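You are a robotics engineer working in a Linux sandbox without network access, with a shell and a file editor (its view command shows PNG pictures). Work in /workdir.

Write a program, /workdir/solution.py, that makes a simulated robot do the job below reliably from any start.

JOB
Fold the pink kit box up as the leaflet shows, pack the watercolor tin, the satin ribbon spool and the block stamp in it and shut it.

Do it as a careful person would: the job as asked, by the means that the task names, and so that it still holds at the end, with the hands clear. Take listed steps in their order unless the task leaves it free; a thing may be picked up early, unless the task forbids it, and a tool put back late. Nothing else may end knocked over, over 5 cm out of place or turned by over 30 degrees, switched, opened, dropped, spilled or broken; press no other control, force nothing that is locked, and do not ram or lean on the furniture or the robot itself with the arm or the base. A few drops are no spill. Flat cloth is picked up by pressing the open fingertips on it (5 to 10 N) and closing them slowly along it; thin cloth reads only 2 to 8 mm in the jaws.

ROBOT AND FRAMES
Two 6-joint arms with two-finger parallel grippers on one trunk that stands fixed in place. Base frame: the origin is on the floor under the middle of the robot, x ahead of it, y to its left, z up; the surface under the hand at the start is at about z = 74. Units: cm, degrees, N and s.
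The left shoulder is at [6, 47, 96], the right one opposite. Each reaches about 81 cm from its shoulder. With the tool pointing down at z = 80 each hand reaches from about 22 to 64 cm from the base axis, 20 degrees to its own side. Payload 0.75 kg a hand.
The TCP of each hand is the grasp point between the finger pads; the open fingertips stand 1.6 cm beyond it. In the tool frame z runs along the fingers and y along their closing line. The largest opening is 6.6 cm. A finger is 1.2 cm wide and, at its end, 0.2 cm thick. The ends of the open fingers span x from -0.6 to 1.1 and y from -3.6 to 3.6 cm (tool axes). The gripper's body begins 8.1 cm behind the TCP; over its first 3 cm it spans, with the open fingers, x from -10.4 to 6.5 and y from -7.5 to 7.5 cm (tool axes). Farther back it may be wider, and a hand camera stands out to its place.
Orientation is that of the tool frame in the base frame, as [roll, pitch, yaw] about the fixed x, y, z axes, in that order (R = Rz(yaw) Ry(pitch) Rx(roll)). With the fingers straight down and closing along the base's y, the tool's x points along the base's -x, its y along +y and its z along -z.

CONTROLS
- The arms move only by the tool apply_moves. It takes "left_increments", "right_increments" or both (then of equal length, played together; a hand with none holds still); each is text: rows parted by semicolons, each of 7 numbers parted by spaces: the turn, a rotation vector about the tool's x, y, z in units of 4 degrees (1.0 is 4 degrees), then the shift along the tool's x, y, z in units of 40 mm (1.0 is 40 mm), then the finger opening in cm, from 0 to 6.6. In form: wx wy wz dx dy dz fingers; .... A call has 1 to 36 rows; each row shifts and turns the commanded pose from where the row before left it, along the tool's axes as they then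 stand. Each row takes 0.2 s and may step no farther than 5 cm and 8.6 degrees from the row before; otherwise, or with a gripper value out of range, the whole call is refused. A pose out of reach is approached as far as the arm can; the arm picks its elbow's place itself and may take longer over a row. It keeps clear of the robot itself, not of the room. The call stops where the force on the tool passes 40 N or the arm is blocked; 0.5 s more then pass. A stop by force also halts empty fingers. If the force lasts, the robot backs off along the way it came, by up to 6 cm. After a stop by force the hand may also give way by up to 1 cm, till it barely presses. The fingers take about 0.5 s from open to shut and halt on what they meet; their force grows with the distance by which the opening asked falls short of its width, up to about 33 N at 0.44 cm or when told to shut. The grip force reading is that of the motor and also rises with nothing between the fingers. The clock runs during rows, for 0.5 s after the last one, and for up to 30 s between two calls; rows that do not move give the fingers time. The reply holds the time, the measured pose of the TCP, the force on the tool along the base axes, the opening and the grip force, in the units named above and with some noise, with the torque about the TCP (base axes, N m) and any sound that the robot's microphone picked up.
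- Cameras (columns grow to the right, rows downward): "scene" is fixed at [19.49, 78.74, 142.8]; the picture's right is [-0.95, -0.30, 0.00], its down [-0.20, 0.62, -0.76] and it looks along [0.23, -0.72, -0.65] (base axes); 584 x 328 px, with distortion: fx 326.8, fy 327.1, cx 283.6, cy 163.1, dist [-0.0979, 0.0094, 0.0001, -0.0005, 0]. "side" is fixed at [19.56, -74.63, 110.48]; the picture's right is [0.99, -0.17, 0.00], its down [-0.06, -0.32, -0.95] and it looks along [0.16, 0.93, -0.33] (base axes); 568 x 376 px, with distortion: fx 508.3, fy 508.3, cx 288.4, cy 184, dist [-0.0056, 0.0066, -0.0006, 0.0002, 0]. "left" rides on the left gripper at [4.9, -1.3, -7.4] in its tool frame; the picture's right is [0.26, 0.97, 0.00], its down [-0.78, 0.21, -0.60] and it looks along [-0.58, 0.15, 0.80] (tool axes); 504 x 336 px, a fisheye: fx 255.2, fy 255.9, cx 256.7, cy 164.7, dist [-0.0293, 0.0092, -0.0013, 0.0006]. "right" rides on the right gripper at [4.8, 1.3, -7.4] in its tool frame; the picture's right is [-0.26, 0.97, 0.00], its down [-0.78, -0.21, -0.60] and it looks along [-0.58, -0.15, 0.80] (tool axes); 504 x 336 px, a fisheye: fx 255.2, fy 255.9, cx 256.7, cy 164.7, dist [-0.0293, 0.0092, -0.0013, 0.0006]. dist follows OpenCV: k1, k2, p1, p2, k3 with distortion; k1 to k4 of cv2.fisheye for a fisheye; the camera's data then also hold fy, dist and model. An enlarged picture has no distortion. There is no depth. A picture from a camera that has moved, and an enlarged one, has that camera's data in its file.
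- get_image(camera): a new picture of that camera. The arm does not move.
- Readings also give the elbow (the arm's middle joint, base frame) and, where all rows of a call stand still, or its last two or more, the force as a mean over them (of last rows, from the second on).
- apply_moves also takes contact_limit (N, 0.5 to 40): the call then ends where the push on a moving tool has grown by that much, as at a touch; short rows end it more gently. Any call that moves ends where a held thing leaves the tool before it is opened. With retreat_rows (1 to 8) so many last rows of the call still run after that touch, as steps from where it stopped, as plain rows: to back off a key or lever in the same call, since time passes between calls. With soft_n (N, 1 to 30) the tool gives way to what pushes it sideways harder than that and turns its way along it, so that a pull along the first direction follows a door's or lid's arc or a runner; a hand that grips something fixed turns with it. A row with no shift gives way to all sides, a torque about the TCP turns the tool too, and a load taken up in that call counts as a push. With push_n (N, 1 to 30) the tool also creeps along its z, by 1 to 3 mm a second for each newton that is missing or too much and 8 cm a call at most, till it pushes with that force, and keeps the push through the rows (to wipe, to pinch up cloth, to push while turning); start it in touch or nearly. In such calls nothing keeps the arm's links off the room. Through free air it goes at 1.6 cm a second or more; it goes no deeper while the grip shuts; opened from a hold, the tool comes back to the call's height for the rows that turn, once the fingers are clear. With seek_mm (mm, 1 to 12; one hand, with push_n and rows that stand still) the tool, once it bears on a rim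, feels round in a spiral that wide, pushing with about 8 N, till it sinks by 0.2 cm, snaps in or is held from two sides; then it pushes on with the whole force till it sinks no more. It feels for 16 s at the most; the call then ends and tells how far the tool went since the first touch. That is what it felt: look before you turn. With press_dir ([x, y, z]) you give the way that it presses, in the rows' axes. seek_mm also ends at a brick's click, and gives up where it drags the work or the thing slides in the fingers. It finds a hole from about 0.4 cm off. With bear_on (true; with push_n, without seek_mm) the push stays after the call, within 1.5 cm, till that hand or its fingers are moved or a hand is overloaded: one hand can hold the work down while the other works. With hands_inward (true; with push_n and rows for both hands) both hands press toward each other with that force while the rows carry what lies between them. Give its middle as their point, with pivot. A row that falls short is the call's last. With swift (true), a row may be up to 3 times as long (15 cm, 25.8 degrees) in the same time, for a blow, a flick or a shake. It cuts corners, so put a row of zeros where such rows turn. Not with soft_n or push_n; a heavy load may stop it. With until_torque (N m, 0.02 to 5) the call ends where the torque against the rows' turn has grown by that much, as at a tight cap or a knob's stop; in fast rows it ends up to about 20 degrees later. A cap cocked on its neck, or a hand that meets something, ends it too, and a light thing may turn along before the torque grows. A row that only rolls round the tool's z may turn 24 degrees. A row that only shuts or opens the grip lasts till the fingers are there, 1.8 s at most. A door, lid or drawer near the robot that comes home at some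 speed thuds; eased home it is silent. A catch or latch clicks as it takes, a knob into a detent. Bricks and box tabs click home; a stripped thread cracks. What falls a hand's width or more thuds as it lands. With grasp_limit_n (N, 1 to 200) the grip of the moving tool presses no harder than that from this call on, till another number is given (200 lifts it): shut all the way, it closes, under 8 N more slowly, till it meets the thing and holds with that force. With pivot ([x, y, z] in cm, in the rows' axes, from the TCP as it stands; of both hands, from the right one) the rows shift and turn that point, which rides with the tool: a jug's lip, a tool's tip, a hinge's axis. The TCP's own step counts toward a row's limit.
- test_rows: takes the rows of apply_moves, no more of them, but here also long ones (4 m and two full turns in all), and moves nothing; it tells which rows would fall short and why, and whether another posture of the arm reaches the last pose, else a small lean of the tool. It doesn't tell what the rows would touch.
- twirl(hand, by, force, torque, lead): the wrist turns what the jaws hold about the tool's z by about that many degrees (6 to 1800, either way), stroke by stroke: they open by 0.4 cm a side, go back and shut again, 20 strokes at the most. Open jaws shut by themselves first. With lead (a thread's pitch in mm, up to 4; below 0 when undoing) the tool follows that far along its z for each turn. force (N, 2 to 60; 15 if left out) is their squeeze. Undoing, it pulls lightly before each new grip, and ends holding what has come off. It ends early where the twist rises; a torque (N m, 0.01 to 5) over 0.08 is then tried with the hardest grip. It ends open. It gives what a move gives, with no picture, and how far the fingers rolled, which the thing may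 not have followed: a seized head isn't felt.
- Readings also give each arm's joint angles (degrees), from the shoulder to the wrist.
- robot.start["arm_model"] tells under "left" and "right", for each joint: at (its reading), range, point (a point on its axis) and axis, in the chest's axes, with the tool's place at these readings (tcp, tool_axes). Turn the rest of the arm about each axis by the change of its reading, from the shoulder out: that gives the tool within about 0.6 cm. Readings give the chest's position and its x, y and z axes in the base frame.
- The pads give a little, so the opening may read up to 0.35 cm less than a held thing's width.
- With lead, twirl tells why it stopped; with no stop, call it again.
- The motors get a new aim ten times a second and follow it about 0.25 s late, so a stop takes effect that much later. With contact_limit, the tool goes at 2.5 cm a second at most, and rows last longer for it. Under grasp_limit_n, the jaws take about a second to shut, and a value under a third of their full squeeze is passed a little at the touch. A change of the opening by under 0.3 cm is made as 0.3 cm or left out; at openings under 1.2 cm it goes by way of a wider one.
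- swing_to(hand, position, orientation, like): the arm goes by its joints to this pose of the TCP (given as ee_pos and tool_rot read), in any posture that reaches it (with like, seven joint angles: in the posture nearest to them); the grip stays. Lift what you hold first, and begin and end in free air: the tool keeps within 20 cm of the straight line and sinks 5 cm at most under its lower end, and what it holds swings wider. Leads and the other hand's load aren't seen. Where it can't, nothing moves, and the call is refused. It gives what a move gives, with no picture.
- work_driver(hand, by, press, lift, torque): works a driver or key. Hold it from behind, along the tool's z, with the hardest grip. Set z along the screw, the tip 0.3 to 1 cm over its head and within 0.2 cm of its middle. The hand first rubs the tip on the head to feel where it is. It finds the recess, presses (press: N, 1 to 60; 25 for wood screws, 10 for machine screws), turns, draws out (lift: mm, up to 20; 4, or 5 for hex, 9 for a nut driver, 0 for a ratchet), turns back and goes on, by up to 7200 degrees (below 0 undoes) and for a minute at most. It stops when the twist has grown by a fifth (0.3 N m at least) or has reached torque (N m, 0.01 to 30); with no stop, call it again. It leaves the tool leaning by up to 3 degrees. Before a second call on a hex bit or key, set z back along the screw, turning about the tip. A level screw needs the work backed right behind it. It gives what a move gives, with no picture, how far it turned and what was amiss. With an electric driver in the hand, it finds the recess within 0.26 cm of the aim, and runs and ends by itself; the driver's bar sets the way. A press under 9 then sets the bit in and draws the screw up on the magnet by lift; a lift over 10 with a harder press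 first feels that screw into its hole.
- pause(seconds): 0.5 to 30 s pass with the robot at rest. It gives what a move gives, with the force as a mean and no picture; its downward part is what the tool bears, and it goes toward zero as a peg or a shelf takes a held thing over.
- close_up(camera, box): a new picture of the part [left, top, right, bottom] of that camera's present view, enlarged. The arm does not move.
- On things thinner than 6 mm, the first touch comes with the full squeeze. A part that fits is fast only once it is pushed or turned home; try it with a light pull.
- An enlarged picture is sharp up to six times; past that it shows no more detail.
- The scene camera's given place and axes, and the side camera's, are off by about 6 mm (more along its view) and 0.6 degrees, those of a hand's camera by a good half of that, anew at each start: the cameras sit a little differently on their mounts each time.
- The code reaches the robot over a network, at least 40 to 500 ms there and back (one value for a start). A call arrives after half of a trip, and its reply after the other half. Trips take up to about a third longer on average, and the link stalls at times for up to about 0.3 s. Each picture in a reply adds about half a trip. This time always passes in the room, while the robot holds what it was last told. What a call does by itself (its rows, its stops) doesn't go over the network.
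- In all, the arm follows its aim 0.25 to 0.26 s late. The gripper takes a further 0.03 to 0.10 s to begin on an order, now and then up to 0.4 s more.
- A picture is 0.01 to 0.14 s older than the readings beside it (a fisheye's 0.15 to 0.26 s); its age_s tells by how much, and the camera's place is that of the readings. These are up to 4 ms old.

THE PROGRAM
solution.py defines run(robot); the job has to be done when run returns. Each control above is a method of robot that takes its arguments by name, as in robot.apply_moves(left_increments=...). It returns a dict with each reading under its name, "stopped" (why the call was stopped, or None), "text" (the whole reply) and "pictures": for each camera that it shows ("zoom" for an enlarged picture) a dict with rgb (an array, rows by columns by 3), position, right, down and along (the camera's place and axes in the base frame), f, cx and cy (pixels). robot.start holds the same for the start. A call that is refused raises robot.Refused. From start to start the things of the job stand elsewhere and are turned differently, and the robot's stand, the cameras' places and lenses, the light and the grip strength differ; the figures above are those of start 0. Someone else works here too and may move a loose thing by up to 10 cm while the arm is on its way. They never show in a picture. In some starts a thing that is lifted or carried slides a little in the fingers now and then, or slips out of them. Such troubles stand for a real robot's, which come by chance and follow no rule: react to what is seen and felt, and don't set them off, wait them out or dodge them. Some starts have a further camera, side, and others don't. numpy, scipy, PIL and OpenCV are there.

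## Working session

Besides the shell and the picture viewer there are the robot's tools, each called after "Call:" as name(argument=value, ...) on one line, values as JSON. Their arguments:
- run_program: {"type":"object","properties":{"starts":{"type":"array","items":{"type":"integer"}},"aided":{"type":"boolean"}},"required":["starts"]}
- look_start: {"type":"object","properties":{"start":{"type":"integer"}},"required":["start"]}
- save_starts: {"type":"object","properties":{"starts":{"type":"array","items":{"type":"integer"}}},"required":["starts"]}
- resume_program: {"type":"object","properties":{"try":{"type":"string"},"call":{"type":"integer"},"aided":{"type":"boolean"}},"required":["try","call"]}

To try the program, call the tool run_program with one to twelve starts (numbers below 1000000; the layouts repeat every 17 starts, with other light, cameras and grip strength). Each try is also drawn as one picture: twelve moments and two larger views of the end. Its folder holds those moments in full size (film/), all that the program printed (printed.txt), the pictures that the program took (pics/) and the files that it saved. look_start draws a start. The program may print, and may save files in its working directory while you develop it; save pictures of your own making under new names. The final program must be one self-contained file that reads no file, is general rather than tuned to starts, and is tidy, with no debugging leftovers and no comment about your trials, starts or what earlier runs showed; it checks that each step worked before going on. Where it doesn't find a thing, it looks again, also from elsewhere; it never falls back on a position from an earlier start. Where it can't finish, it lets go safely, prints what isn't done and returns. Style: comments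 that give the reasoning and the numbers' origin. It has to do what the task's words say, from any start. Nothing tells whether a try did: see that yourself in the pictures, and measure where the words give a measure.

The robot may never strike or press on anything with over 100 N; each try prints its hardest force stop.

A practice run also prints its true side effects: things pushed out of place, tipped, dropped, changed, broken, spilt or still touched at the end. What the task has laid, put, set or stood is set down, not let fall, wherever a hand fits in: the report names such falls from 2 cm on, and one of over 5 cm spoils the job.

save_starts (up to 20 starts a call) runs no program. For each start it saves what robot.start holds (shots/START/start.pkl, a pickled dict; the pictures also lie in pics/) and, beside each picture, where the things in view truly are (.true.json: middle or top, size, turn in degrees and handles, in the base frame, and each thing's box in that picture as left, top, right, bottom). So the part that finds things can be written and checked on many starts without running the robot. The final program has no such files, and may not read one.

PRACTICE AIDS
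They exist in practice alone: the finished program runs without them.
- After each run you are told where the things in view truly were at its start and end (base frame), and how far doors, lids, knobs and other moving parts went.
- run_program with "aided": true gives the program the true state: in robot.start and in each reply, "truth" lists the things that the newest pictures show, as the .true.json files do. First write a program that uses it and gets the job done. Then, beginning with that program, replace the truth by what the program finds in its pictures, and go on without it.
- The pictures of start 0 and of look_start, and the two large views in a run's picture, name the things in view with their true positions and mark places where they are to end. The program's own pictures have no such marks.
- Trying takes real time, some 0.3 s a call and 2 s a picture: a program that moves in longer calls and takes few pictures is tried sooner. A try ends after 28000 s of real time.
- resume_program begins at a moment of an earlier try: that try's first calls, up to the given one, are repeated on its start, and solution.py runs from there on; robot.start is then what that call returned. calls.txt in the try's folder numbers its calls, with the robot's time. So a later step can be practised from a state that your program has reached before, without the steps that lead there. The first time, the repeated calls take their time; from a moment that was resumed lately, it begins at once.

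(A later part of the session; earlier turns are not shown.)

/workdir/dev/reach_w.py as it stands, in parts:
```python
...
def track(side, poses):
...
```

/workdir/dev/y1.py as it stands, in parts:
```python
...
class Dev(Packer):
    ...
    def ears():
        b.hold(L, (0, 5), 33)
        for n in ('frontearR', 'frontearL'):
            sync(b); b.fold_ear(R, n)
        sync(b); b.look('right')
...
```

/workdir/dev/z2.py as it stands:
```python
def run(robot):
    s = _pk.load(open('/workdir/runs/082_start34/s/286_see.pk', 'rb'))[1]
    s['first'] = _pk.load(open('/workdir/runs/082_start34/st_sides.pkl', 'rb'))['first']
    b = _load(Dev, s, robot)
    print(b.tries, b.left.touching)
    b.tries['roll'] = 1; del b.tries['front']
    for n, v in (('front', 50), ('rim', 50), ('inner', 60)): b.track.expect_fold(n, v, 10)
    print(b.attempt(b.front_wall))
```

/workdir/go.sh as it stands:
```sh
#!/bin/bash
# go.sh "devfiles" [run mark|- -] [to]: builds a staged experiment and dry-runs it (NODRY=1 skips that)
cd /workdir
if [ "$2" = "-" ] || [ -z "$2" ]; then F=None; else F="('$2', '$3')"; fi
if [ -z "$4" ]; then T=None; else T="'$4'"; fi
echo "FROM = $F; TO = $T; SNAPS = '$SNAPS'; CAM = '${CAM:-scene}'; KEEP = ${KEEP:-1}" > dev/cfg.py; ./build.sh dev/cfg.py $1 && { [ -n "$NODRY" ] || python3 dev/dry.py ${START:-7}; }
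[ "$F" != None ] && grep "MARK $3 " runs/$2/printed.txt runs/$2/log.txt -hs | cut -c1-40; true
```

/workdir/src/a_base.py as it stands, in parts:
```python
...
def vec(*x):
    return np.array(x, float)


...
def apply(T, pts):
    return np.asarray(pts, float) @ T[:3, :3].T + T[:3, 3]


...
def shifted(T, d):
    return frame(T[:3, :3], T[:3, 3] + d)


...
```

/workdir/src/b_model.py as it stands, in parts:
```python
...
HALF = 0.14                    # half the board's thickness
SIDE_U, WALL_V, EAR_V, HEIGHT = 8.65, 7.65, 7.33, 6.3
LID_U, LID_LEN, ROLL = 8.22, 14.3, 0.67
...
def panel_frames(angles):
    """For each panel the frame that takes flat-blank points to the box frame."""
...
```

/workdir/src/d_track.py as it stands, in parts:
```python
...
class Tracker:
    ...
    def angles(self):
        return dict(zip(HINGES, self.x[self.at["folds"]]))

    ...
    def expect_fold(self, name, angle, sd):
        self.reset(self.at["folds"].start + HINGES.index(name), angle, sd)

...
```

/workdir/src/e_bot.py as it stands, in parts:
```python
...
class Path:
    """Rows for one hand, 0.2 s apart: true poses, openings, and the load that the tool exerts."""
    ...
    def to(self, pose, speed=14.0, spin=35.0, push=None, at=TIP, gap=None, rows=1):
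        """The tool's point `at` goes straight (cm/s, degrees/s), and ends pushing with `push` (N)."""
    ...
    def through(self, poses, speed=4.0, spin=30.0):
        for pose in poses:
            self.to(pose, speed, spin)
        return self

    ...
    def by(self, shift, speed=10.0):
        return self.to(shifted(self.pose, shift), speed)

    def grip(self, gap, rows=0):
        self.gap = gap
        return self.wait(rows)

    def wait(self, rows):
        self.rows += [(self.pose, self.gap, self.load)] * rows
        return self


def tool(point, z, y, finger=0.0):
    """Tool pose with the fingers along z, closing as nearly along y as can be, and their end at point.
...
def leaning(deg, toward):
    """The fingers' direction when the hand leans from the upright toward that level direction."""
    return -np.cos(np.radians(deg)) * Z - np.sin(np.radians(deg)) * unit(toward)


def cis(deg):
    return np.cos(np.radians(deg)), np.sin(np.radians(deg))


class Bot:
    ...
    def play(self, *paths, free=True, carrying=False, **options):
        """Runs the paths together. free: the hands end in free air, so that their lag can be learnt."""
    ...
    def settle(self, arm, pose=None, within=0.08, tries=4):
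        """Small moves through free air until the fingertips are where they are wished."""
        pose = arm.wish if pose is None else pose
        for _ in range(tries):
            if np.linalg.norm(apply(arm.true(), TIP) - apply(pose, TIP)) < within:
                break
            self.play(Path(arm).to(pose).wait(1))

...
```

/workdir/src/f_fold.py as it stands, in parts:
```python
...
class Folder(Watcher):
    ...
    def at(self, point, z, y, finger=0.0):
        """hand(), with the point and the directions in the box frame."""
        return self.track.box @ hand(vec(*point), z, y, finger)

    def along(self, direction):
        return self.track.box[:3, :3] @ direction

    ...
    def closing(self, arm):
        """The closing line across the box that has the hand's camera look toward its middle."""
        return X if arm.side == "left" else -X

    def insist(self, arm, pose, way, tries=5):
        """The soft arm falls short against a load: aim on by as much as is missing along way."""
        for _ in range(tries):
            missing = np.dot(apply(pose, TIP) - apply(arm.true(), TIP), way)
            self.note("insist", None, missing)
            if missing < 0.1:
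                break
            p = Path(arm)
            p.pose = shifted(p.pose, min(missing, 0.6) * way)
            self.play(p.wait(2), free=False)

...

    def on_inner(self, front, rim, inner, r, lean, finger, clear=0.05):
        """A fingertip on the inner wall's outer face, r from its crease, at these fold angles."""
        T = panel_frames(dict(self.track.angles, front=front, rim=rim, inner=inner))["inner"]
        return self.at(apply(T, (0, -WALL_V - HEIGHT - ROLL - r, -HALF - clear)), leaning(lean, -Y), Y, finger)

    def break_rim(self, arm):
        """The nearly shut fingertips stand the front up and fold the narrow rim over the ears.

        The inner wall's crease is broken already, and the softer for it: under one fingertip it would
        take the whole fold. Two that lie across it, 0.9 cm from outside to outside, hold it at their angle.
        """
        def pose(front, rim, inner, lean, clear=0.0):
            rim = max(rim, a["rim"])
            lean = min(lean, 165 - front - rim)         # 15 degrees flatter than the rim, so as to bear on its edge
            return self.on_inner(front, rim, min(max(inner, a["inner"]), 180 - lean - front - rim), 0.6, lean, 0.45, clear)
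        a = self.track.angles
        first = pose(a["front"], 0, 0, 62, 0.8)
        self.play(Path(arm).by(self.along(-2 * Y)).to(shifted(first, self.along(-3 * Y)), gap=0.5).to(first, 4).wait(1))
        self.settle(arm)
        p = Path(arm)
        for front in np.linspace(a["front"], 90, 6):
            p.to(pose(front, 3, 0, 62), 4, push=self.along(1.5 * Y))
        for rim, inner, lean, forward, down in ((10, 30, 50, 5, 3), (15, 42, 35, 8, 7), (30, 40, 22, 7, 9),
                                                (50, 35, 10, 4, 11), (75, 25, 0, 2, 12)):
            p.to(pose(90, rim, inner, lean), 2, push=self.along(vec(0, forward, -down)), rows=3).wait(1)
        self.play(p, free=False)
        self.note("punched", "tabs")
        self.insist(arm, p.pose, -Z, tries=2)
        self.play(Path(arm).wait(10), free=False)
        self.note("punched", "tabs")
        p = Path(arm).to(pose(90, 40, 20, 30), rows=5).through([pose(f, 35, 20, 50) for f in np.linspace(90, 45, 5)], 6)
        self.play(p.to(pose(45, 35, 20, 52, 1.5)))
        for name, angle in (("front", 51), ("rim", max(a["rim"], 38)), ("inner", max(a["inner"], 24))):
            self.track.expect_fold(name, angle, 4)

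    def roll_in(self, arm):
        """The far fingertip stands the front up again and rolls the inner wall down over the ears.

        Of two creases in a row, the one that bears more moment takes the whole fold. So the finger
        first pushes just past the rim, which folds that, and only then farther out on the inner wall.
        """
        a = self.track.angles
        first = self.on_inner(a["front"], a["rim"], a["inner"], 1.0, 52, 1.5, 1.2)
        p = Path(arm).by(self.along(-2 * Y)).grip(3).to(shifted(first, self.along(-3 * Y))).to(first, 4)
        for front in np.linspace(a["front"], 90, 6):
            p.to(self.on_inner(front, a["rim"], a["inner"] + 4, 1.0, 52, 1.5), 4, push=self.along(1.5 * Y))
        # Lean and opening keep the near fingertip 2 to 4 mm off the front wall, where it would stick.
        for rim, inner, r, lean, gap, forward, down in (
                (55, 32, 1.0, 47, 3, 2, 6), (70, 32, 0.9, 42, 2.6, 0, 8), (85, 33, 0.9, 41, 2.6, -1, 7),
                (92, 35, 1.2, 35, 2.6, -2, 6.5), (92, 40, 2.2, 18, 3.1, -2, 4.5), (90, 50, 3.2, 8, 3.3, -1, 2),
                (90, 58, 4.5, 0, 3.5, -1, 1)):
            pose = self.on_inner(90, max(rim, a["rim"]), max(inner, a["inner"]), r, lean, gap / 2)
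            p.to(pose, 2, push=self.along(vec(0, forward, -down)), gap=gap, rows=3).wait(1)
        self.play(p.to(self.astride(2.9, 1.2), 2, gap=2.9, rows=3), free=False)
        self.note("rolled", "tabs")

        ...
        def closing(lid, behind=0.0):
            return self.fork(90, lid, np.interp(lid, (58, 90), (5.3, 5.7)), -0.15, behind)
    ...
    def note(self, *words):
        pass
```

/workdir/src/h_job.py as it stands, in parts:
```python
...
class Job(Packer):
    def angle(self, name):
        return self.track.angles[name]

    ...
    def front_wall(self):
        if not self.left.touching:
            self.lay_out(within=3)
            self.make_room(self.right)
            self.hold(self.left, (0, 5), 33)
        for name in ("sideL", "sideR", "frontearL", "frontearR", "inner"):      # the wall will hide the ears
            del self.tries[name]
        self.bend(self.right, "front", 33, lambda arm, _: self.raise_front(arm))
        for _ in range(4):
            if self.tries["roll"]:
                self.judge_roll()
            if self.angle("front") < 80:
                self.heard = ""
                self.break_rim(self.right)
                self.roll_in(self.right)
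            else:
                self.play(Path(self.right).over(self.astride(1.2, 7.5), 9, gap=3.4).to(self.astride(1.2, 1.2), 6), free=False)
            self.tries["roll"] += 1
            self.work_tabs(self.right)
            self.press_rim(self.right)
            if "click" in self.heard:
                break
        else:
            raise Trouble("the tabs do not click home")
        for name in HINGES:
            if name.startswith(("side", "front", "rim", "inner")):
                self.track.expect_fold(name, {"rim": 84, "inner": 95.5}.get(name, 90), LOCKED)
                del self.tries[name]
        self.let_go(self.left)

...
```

Call:
resume_program(try="082_start34", call=286, aided=true)

```text
start 34: the program ran to its end; ended at 1606 s after 389 calls; force stops 2, the hardest at 40 N; side effects: none; picture: runs/087_start34/film.png
truly, at the start (base frame, cm): pink kit box middle [34.3, 12.3, 74.1], turned 0.0 degrees; watercolor tin middle [30.4, -16.0, 74.8], turned 59.0 degrees; pink kit box inside top [34.3, 12.5, 74.3], turned 0.0 degrees; satin ribbon spool middle [50.9, -9.7, 74.8], turned -133.0 degrees; block stamp middle [52.4, -24.3, 74.8], turned -85.0 degrees; pink kit box left side middle [22.5, 12.3, 74.1], turned to -0.0 degrees (shut 90.0, open 0.0); pink kit box left front ear middle [22.5, 2.0, 74.1], turned to -0.0 degrees (shut 90.0, open 0.0); pink kit box front wall middle [34.3, 1.5, 74.1], turned to -0.0 degrees (shut 90.0, open 0.0); pink kit box wall top middle [34.3, -2.0, 74.1], turned to -0.0 degrees (shut 90.0, open 0.0); pink kit box inner wall middle [34.3, -5.5, 74.1], turned to -0.0 degrees (shut 90.0, open 0.0); pink kit box left back ear middle [22.5, 22.6, 74.1], turned to 0.0 degrees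 (shut 90.0, open 0.0); pink kit box back wall middle [34.3, 23.1, 74.1], turned to -0.0 degrees (shut 90.0, open 0.0); pink kit box right side middle [46.1, 12.3, 74.1], turned to -0.0 degrees (shut 90.0, open 0.0); pink kit box right front ear middle [46.1, 2.0, 74.1], turned to -0.0 degrees (shut 90.0, open 0.0); pink kit box right back ear middle [46.1, 22.6, 74.1], turned to 0.0 degrees (shut 90.0, open 0.0); pink kit box left lid wing middle [23.7, 33.8, 74.1], turned to 0.0 degrees (shut 90.0, open 0.0)
truly, at the end (base frame, cm): pink kit box middle [38.7, 1.3, 74.2], turned -9.0 degrees; watercolor tin middle [41.1, -27.8, 74.8], turned 30.0 degrees; pink kit box inside top [38.7, 1.5, 74.3], turned -9.0 degrees; satin ribbon spool middle [47.4, -35.7, 74.8], turned -133.0 degrees; block stamp middle [52.4, -24.3, 74.8], turned -85.0 degrees; pink kit box inner wall middle [37.0, -9.0, 81.1], turned to 65.5 degrees (shut 90.0, open 0.0); pink kit box wall top middle [36.7, -11.1, 78.6], turned to 29.6 degrees (shut 90.0, open 0.0); pink kit box left lid wing middle [31.6, 24.2, 74.2], turned to 0.1 degrees (shut 90.0, open 0.0); pink kit box lid flap middle [43.5, 31.9, 74.2], turned to 0.0 degrees (shut 90.0, open 0.0); pink kit box front wall middle [37.1, -8.6, 76.2], turned to 40.3 degrees (shut 90.0, open 0.0); pink kit box lid middle [42.0, 22.2, 74.1], turned to 0.0 degrees (shut 90.0, open 0.0); pink kit box left back ear middle [29.8, 12.4, 77.3], turned to -40.5 degrees (shut 90.0, open 0.0); pink kit box left front ear middle [31.9, -5.1, 77.2], turned to 88.0 degrees (shut 90.0, open 0.0); pink kit box right front ear middle [43.0, -6.9, 77.2], turned to 88.0 degrees (shut 90.0, open 0.0); pink kit box back wall middle [40.4, 12.0, 74.2], turned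 to -0.0 degrees (shut 90.0, open 0.0); pink kit box right lid wing middle [52.5, 20.9, 74.2], turned to 0.0 degrees (shut 90.0, open 0.0)
truly, parts that move: pink kit box left side turns from 90 (shut) to 0 (open) degrees: -0 at the start, -0 to 91.5 on the way, 91.4 at the end; pink kit box left front ear turns from 90 (shut) to 0 (open) degrees: -0 at the start, -0 to 93.8 on the way, 88 at the end; pink kit box front wall turns from 90 (shut) to 0 (open) degrees: -0 at the start, -0 to 90.5 on the way, 40.3 at the end; pink kit box wall top turns from 90 (shut) to 0 (open) degrees: -0 at the start, -0 to 59.1 on the way, 29.6 at the end; pink kit box inner wall turns from 90 (shut) to 0 (open) degrees: -0 at the start, -0 to 137.7 on the way, 65.5 at the end; pink kit box left back ear turns from 90 (shut) to 0 (open) degrees: 0 at the start, -40.8 to 0 on the way, -40.5 at the end; pink kit box back wall turns from 90 (shut) to 0 (open) degrees: -0 at the start, -0 to 1.3 on the way, -0 at the end; pink kit box right side turns from 90 (shut) to 0 (open) degrees: -0 at the start, -0 to 91.9 on the way, 91.4 at the end
```

```bash
cd /workdir && cat runs/087_start34/log.txt | cut -c1-170 | head -50
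```

```text
Counter({'front': 1, 'roll': 1}) True
   see[290] 0.91 [39.8, 4.8] -1.0 err [-0.28 -0.41  0.18] sideL=91.4 frontearL=88.3 backearL=-40.8 sideR=91.4 frontearR=88.3 backearR=-40.7 front=47.6 rim=31.9 inner=75.3
   punched    90.4 58.8 78.3 tab [-2.81  2.03] tip [-0.24 -6.42  6.51] gap 0.4 Fz 15.1
   punched    90.4 58.8 78.3 tab [-2.81  2.03] tip [-0.23 -6.42  6.51] gap 0.4 Fz 15.6
   rolled     88.7 44.3 111.8 tab [-4.67  1.13] tip [ 0.08 -6.21  1.95] gap 2.92 Fz 4.9
   squeezed   90.5 56.1 122.6 tab [-6.95  0.42] tip [-0.42 -7.19  1.63] gap 0.92 Fz -4.6
   eased      89.8 48.8 118.5 tab [-5.77  0.65] tip [-0.27 -6.74  1.37] gap 2.0 Fz 2.4
   squeezed   90.4 55.8 122.1 tab [-6.86  0.43] tip [-0.58 -7.24  1.57] gap 1.01 Fz -4.4
   eased      89.8 48.5 118.6 tab [-5.76  0.66] tip [-0.26 -6.8   1.49] gap 2.05 Fz 4.3
   [305] STOP stopped in row 10 (right hand): the held thing left the tool; the commanded pose is now th [-1.8, 1.7, 3.7] [3.5, 5.0, 0.1]
   squeezed   90.4 56.8 120.9 tab [-6.84  0.42] tip [-0.6  -7.29  1.63] gap 1.03 Fz -5.8
   eased      90.0 48.9 119.7 tab [-5.91  0.61] tip [-0.17 -6.92  0.96] gap 1.98 Fz 3.6
   squeezed   90.4 56.6 121.8 tab [-6.91  0.42] tip [-0.29 -7.39  0.96] gap 0.99 Fz -5.4
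   eased      90.1 50.1 120.5 tab [-6.11  0.56] tip [-0.38 -7.06  0.68] gap 2.0 Fz 2.1
   pressed    49.6 33.2 75.4 tab [-6.01  7.78] tip [-0.25 -7.3   8.11] gap 0.0 Fz -7.3
   see[317] 0.97 [39.7, 4.6] -2.0 err [-0.23 -0.46  0.05] front=49.6 rim=33.2 !! rim 46 not 33, inner 62 not 75
   punched    55.9 33.6 85.4 tab [-4.96  6.44] tip [-1.77 -5.79  6.38] gap 0.41 Fz 14.9
   punched    56.1 33.2 85.7 tab [-4.95  6.44] tip [-1.77 -5.77  6.38] gap 0.41 Fz 15.4
   rolled     89.0 44.7 113.6 tab [-4.89  1.02] tip [-0.46 -6.24  1.34] gap 2.92 Fz 4.6
   squeezed   90.5 55.9 122.4 tab [-6.91  0.42] tip [-0.63 -7.2   1.21] gap 0.95 Fz -4.9
   eased      89.9 49.3 118.5 tab [-5.82  0.63] tip [-0.5  -6.72  1.  ] gap 2.05 Fz 2.8
   squeezed   90.4 57.1 121.1 tab [-6.89  0.41] tip [-0.81 -7.25  1.28] gap 1.01 Fz -4.2
   eased      89.9 48.9 118.9 tab [-5.83  0.63] tip [-0.49 -6.85  1.42] gap 2.07 Fz 4.0
   squeezed   90.4 56.2 122.0 tab [-6.89  0.42] tip [-0.56 -7.27  1.36] gap 0.99 Fz -5.0
   [330] STOP stopped in row 3 (right hand): the held thing left the tool; the commanded pose is now the [-2.0, 0.7, 2.4] [-8.4, -10.8, 0.0]
   eased      90.0 48.6 119.8 tab [-5.89  0.62] tip [-0.02 -6.85  0.87] gap 2.09 Fz 2.7
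   pressed    48.6 33.3 75.3 tab [-6.15  7.81] tip [ 0.02 -7.22  8.27] gap 0.0 Fz -6.2
   see[339] 0.97 [39.6, 4.5] -2.0 err [-0.23 -0.49 -0.5 ] front=48.6 !! rim 47 not 33, inner 61 not 75
   punched    56.5 33.3 85.6 tab [-4.9   6.42] tip [-1.76 -5.82  6.36] gap 0.38 Fz 15.3
   punched    56.9 33.2 85.6 tab [-4.86  6.42] tip [-1.76 -5.79  6.35] gap 0.4 Fz 15.8
   rolled     89.1 45.8 114.0 tab [-5.03  0.94] tip [-0.34 -6.36  1.28] gap 2.92 Fz 3.9
   squeezed   90.5 55.3 123.0 tab [-6.91  0.43] tip [-0.71 -7.17  1.38] gap 0.94 Fz -3.5
   eased      90.1 51.2 120.1 tab [-6.18  0.54] tip [-0.64 -6.97  0.85] gap 2.0 Fz 3.8
   squeezed   90.5 55.1 122.6 tab [-6.85  0.43] tip [-0.87 -7.21  1.39] gap 1.12 Fz -8.7
   eased      90.1 50.3 120.5 tab [-6.13  0.56] tip [-0.61 -7.01  1.06] gap 2.05 Fz 3.0
   [351] STOP stopped in row 10 (right hand): the held thing left the tool; the commanded pose is now th [-0.5, 0.9, 1.0] [-7.0, -9.5, 0.3]
   squeezed   90.4 57.2 120.7 tab [-6.85  0.41] tip [-0.73 -7.22  1.58] gap 1.03 Fz -0.9
   eased      90.0 49.0 120.2 tab [-5.97  0.6 ] tip [-0.24 -6.85  0.84] gap 2.02 Fz 4.2
   [354] STOP stopped in row 10 (right hand): the held thing left the tool; the commanded pose is now th [-1.4, 1.7, 3.3] [-8.3, -8.5, -0.4]
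   squeezed   90.4 57.4 120.5 tab [-6.85  0.41] tip [-0.4  -7.31  1.38] gap 1.03 Fz -7.6
   eased      90.1 48.3 120.7 tab [-5.96  0.61] tip [ 0.09 -6.91  1.08] gap 1.85 Fz 5.7
   squeezed   90.4 56.5 121.7 tab [-6.89  0.42] tip [-0.18 -7.39  1.1 ] gap 1.01 Fz -4.7
   eased      89.8 48.5 118.5 tab [-5.74  0.66] tip [-0.02 -6.86  1.16] gap 2.07 Fz 4.5
   pressed    48.8 33.3 75.4 tab [-6.12  7.8 ] tip [-0.05 -7.17  8.13] gap 0.0 Fz -6.2
   see[365] 0.97 [39.6, 4.2] -2.0 err [-0.19 -0.4  -0.56]  !! rim 47 not 33, inner 62 not 75
   punched    56.0 33.5 85.5 tab [-4.95  6.44] tip [-1.83 -5.95  6.36] gap 0.34 Fz 17.1
   punched    56.5 33.3 85.6 tab [-4.9   6.42] tip [-1.83 -5.92  6.35] gap 0.38 Fz 16.0
   rolled     88.7 45.0 111.3 tab [-4.69  1.12] tip [-0.06 -6.23  1.86] gap 3.08 Fz 4.1
   squeezed   90.5 55.0 122.7 tab [-6.85  0.43] tip [-0.39 -7.08  1.61] gap 0.99 Fz -4.5
   eased      90.1 51.3 120.1 tab [-6.19  0.54] tip [-0.41 -6.99  1.21] gap 2.02 Fz 1.2
```

```bash
cd /workdir && python3 - <<'E'
f='src/f_fold.py'; s=open(f).read()
s=s.replace('''180 - lean - front - rim), 0.6, lean, 0.45, clear)
        a = self.track.angles
''','''180 - lean - front - rim), r, lean, 0.45, clear)
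        a = self.track.angles
        r, stroke = 0.6, ((10, 30, 50, 5, 3), (15, 42, 35, 8, 7), (30, 40, 22, 7, 9), (50, 35, 10, 4, 11), (75, 25, 0, 2, 12))
        if a["inner"] > 45:     # rolled before, it is too limp to carry any of the push: all must go on the rim
            r, stroke = 0.1, ((45, 0, 22, 2, 3), (55, 0, 10, 2, 10), (85, 0, 0, 2, 19))
''').replace('''        for rim, inner, lean, forward, down in ((10, 30, 50, 5, 3), (15, 42, 35, 8, 7), (30, 40, 22, 7, 9),
                                                (50, 35, 10, 4, 11), (75, 25, 0, 2, 12)):
''','''        for rim, inner, lean, forward, down in stroke:
''')
open(f,'w').write(s)
E
sed -i 's/    print(b.attempt(b.front_wall))/    b.judge_roll(); print([round(b.angle(n)) for n in ("front", "rim", "inner")]); b.break_rim(b.right); b.roll_in(b.right); b.work_tabs(b.right); b.press_rim(b.right)/' dev/z2.py;  NODRY=1 ./go.sh "dev/z1.py dev/z2.py"
```

```text
(no output)
```

Call:
resume_program(try="082_start34", call=286, aided=true)

```text
start 34: the program ran to its end; ended at 656 s after 30 calls; force stops 0; side effects: kit box is still touched; picture: runs/088_start34/film.png
truly, at the start (base frame, cm): pink kit box middle [34.3, 12.3, 74.1], turned 0.0 degrees; watercolor tin middle [30.4, -16.0, 74.8], turned 59.0 degrees; pink kit box inside top [34.3, 12.5, 74.3], turned 0.0 degrees; satin ribbon spool middle [50.9, -9.7, 74.8], turned -133.0 degrees; block stamp middle [52.4, -24.3, 74.8], turned -85.0 degrees; pink kit box left side middle [22.5, 12.3, 74.1], turned to -0.0 degrees (shut 90.0, open 0.0); pink kit box left front ear middle [22.5, 2.0, 74.1], turned to -0.0 degrees (shut 90.0, open 0.0); pink kit box front wall middle [34.3, 1.5, 74.1], turned to -0.0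 degrees (shut 90.0, open 0.0); pink kit box wall top middle [34.3, -2.0, 74.1], turned to -0.0 degrees (shut 90.0, open 0.0); pink kit box inner wall middle [34.3, -5.5, 74.1], turned to -0.0 degrees (shut 90.0, open 0.0); pink kit box left back ear middle [22.5, 22.6, 74.1], turned to 0.0 degrees (shut 90.0, open 0.0); pink kit box back wall middle [34.3, 23.1, 74.1], turned to -0.0 degrees (shut 90.0, open 0.0); pink kit box right side middle [46.1, 12.3, 74.1], turned to -0.0 degrees (shut 90.0, open 0.0); pink kit box right front ear middle [46.1, 2.0, 74.1], turned to -0.0 degrees (shut 90.0, open 0.0); pink kit box right back ear middle [46.1, 22.6, 74.1], turned to 0.0 degrees (shut 90.0, open 0.0); pink kit box left lid wing middle [23.7, 33.8, 74.1], turned to 0.0 degrees (shut 90.0, open 0.0)
truly, at the end (base frame, cm): pink kit box middle [39.8, 4.7, 74.1], turned -1.0 degrees; watercolor tin middle [41.1, -27.8, 74.8], turned 30.0 degrees; pink kit box inside top [39.8, 4.8, 74.3], turned -1.0 degrees; satin ribbon spool middle [47.4, -35.7, 74.8], turned -133.0 degrees; block stamp middle [52.4, -24.3, 74.8], turned -85.0 degrees; pink kit box inner wall middle [39.6, -4.3, 80.8], turned to 75.3 degrees (shut 90.0, open 0.0); pink kit box back wall middle [40.0, 15.5, 74.2], turned to 0.0 degrees (shut 90.0, open 0.0); pink kit box wall top middle [39.5, -7.2, 79.2], turned to 33.5 degrees (shut 90.0, open 0.0); pink kit box front wall middle [39.6, -5.1, 76.5], turned to 48.9 degrees (shut 90.0, open 0.0); pink kit box right front ear middle [45.2, -2.8, 77.2], turned to 88.3 degrees (shut 90.0, open 0.0); pink kit box left front ear middle [34.0, -2.6, 77.2], turned to 88.3 degrees (shut 90.0, open 0.0); pink kit box left side middle [31.2, 4.8, 77.3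], turned to 91.4 degrees (shut 90.0, open 0.0); pink kit box right side middle [48.3, 4.5, 77.3], turned to 91.4 degrees (shut 90.0, open 0.0); pink kit box left back ear middle [29.4, 14.4, 77.3], turned to -40.7 degrees (shut 90.0, open 0.0); pink kit box right back ear middle [50.4, 14.0, 77.3], turned to -40.7 degrees (shut 90.0, open 0.0); pink kit box lid middle [40.2, 25.8, 74.2], turned to -0.0 degrees (shut 90.0, open 0.0)
truly, parts that move: pink kit box left side turns from 90 (shut) to 0 (open) degrees: -0 at the start, -0 to 91.4 on the way, 91.4 at the end; pink kit box left front ear turns from 90 (shut) to 0 (open) degrees: -0 at the start, -0 to 90 on the way, 88.3 at the end; pink kit box front wall turns from 90 (shut) to 0 (open) degrees: -0 at the start, -0 to 90.5 on the way, 48.9 at the end; pink kit box wall top turns from 90 (shut) to 0 (open) degrees: -0 at the start, -0 to 60.8 on the way, 33.5 at the end; pink kit box inner wall turns from 90 (shut) to 0 (open) degrees: -0 at the start, -0 to 122.1 on the way, 75.3 at the end; pink kit box left back ear turns from 90 (shut) to 0 (open) degrees: 0 at the start, -40.8 to 0 on the way, -40.7 at the end; pink kit box back wall turns from 90 (shut) to 0 (open) degrees: -0 at the start, -0 to 0.1 on the way, 0 at the end; pink kit box right side turns from 90 (shut) to 0 (open) degrees: -0 at the start, -0 to 91.4 on the way, 91.4 at the end
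```

```bash
cd /workdir && cat runs/088_start34/log.txt | cut -c1-130 | head -20
```

```text
Counter({'front': 1, 'roll': 1}) True
   see[290] 0.92 [39.8, 4.8] -1.0 err [-0.27 -0.4   0.17] sideL=91.4 frontearL=88.3 backearL=-40.8 sideR=91.4 frontearR=88.3 backe
[48, 45, 62]
   punched    90.1 60.8 83.5 tab [-3.42  1.54] tip [-0.06 -6.9   6.36] gap 0.58 Fz 23.3
   punched    90.1 60.7 83.5 tab [-3.41  1.55] tip [-0.05 -6.9   6.35] gap 0.58 Fz 24.0
   [298] STOP stopped in row 7 (right hand): the held thing left the tool; the commanded pose is now the [-2.6, 3.4, 4.0] [-4.2, -
   rolled     89.1 47.1 113.4 tab [-5.09  0.9 ] tip [ 0.28 -6.5   1.49] gap 2.81 Fz 2.8
   squeezed   90.5 57.4 121.8 tab [-6.99  0.41] tip [-0.16 -7.26  1.36] gap 0.88 Fz -4.1
   eased      90.0 52.0 118.6 tab [-6.1   0.55] tip [-0.05 -6.99  0.77] gap 2.05 Fz 1.2
   squeezed   90.5 56.3 122.1 tab [-6.91  0.42] tip [-0.43 -7.29  1.6 ] gap 1.01 Fz -7.8
   eased      90.0 52.0 118.5 tab [-6.09  0.55] tip [-0.07 -7.04  1.3 ] gap 1.98 Fz 3.5
   squeezed   90.5 55.7 122.0 tab [-6.84  0.43] tip [-0.38 -7.28  1.59] gap 1.08 Fz -8.2
   eased      89.9 51.4 118.2 tab [-6.    0.57] tip [-0.06 -6.97  1.28] gap 2.0 Fz 3.3
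   squeezed   90.4 56.1 121.8 tab [-6.86  0.42] tip [-0.2  -7.29  1.42] gap 1.03 Fz -3.3
   eased      89.8 50.6 117.2 tab [-5.81  0.62] tip [ 0.26 -6.86  1.29] gap 2.05 Fz 3.5
   squeezed   90.4 56.5 121.5 tab [-6.87  0.42] tip [-0.2  -7.31  1.79] gap 1.01 Fz -2.8
   eased      89.8 50.4 117.2 tab [-5.79  0.63] tip [ 0.3  -6.83  1.25] gap 2.02 Fz 4.2
   pressed    48.9 33.5 75.3 tab [-6.1   7.78] tip [-0.06 -7.04  8.38] gap 0.0 Fz -5.4
```

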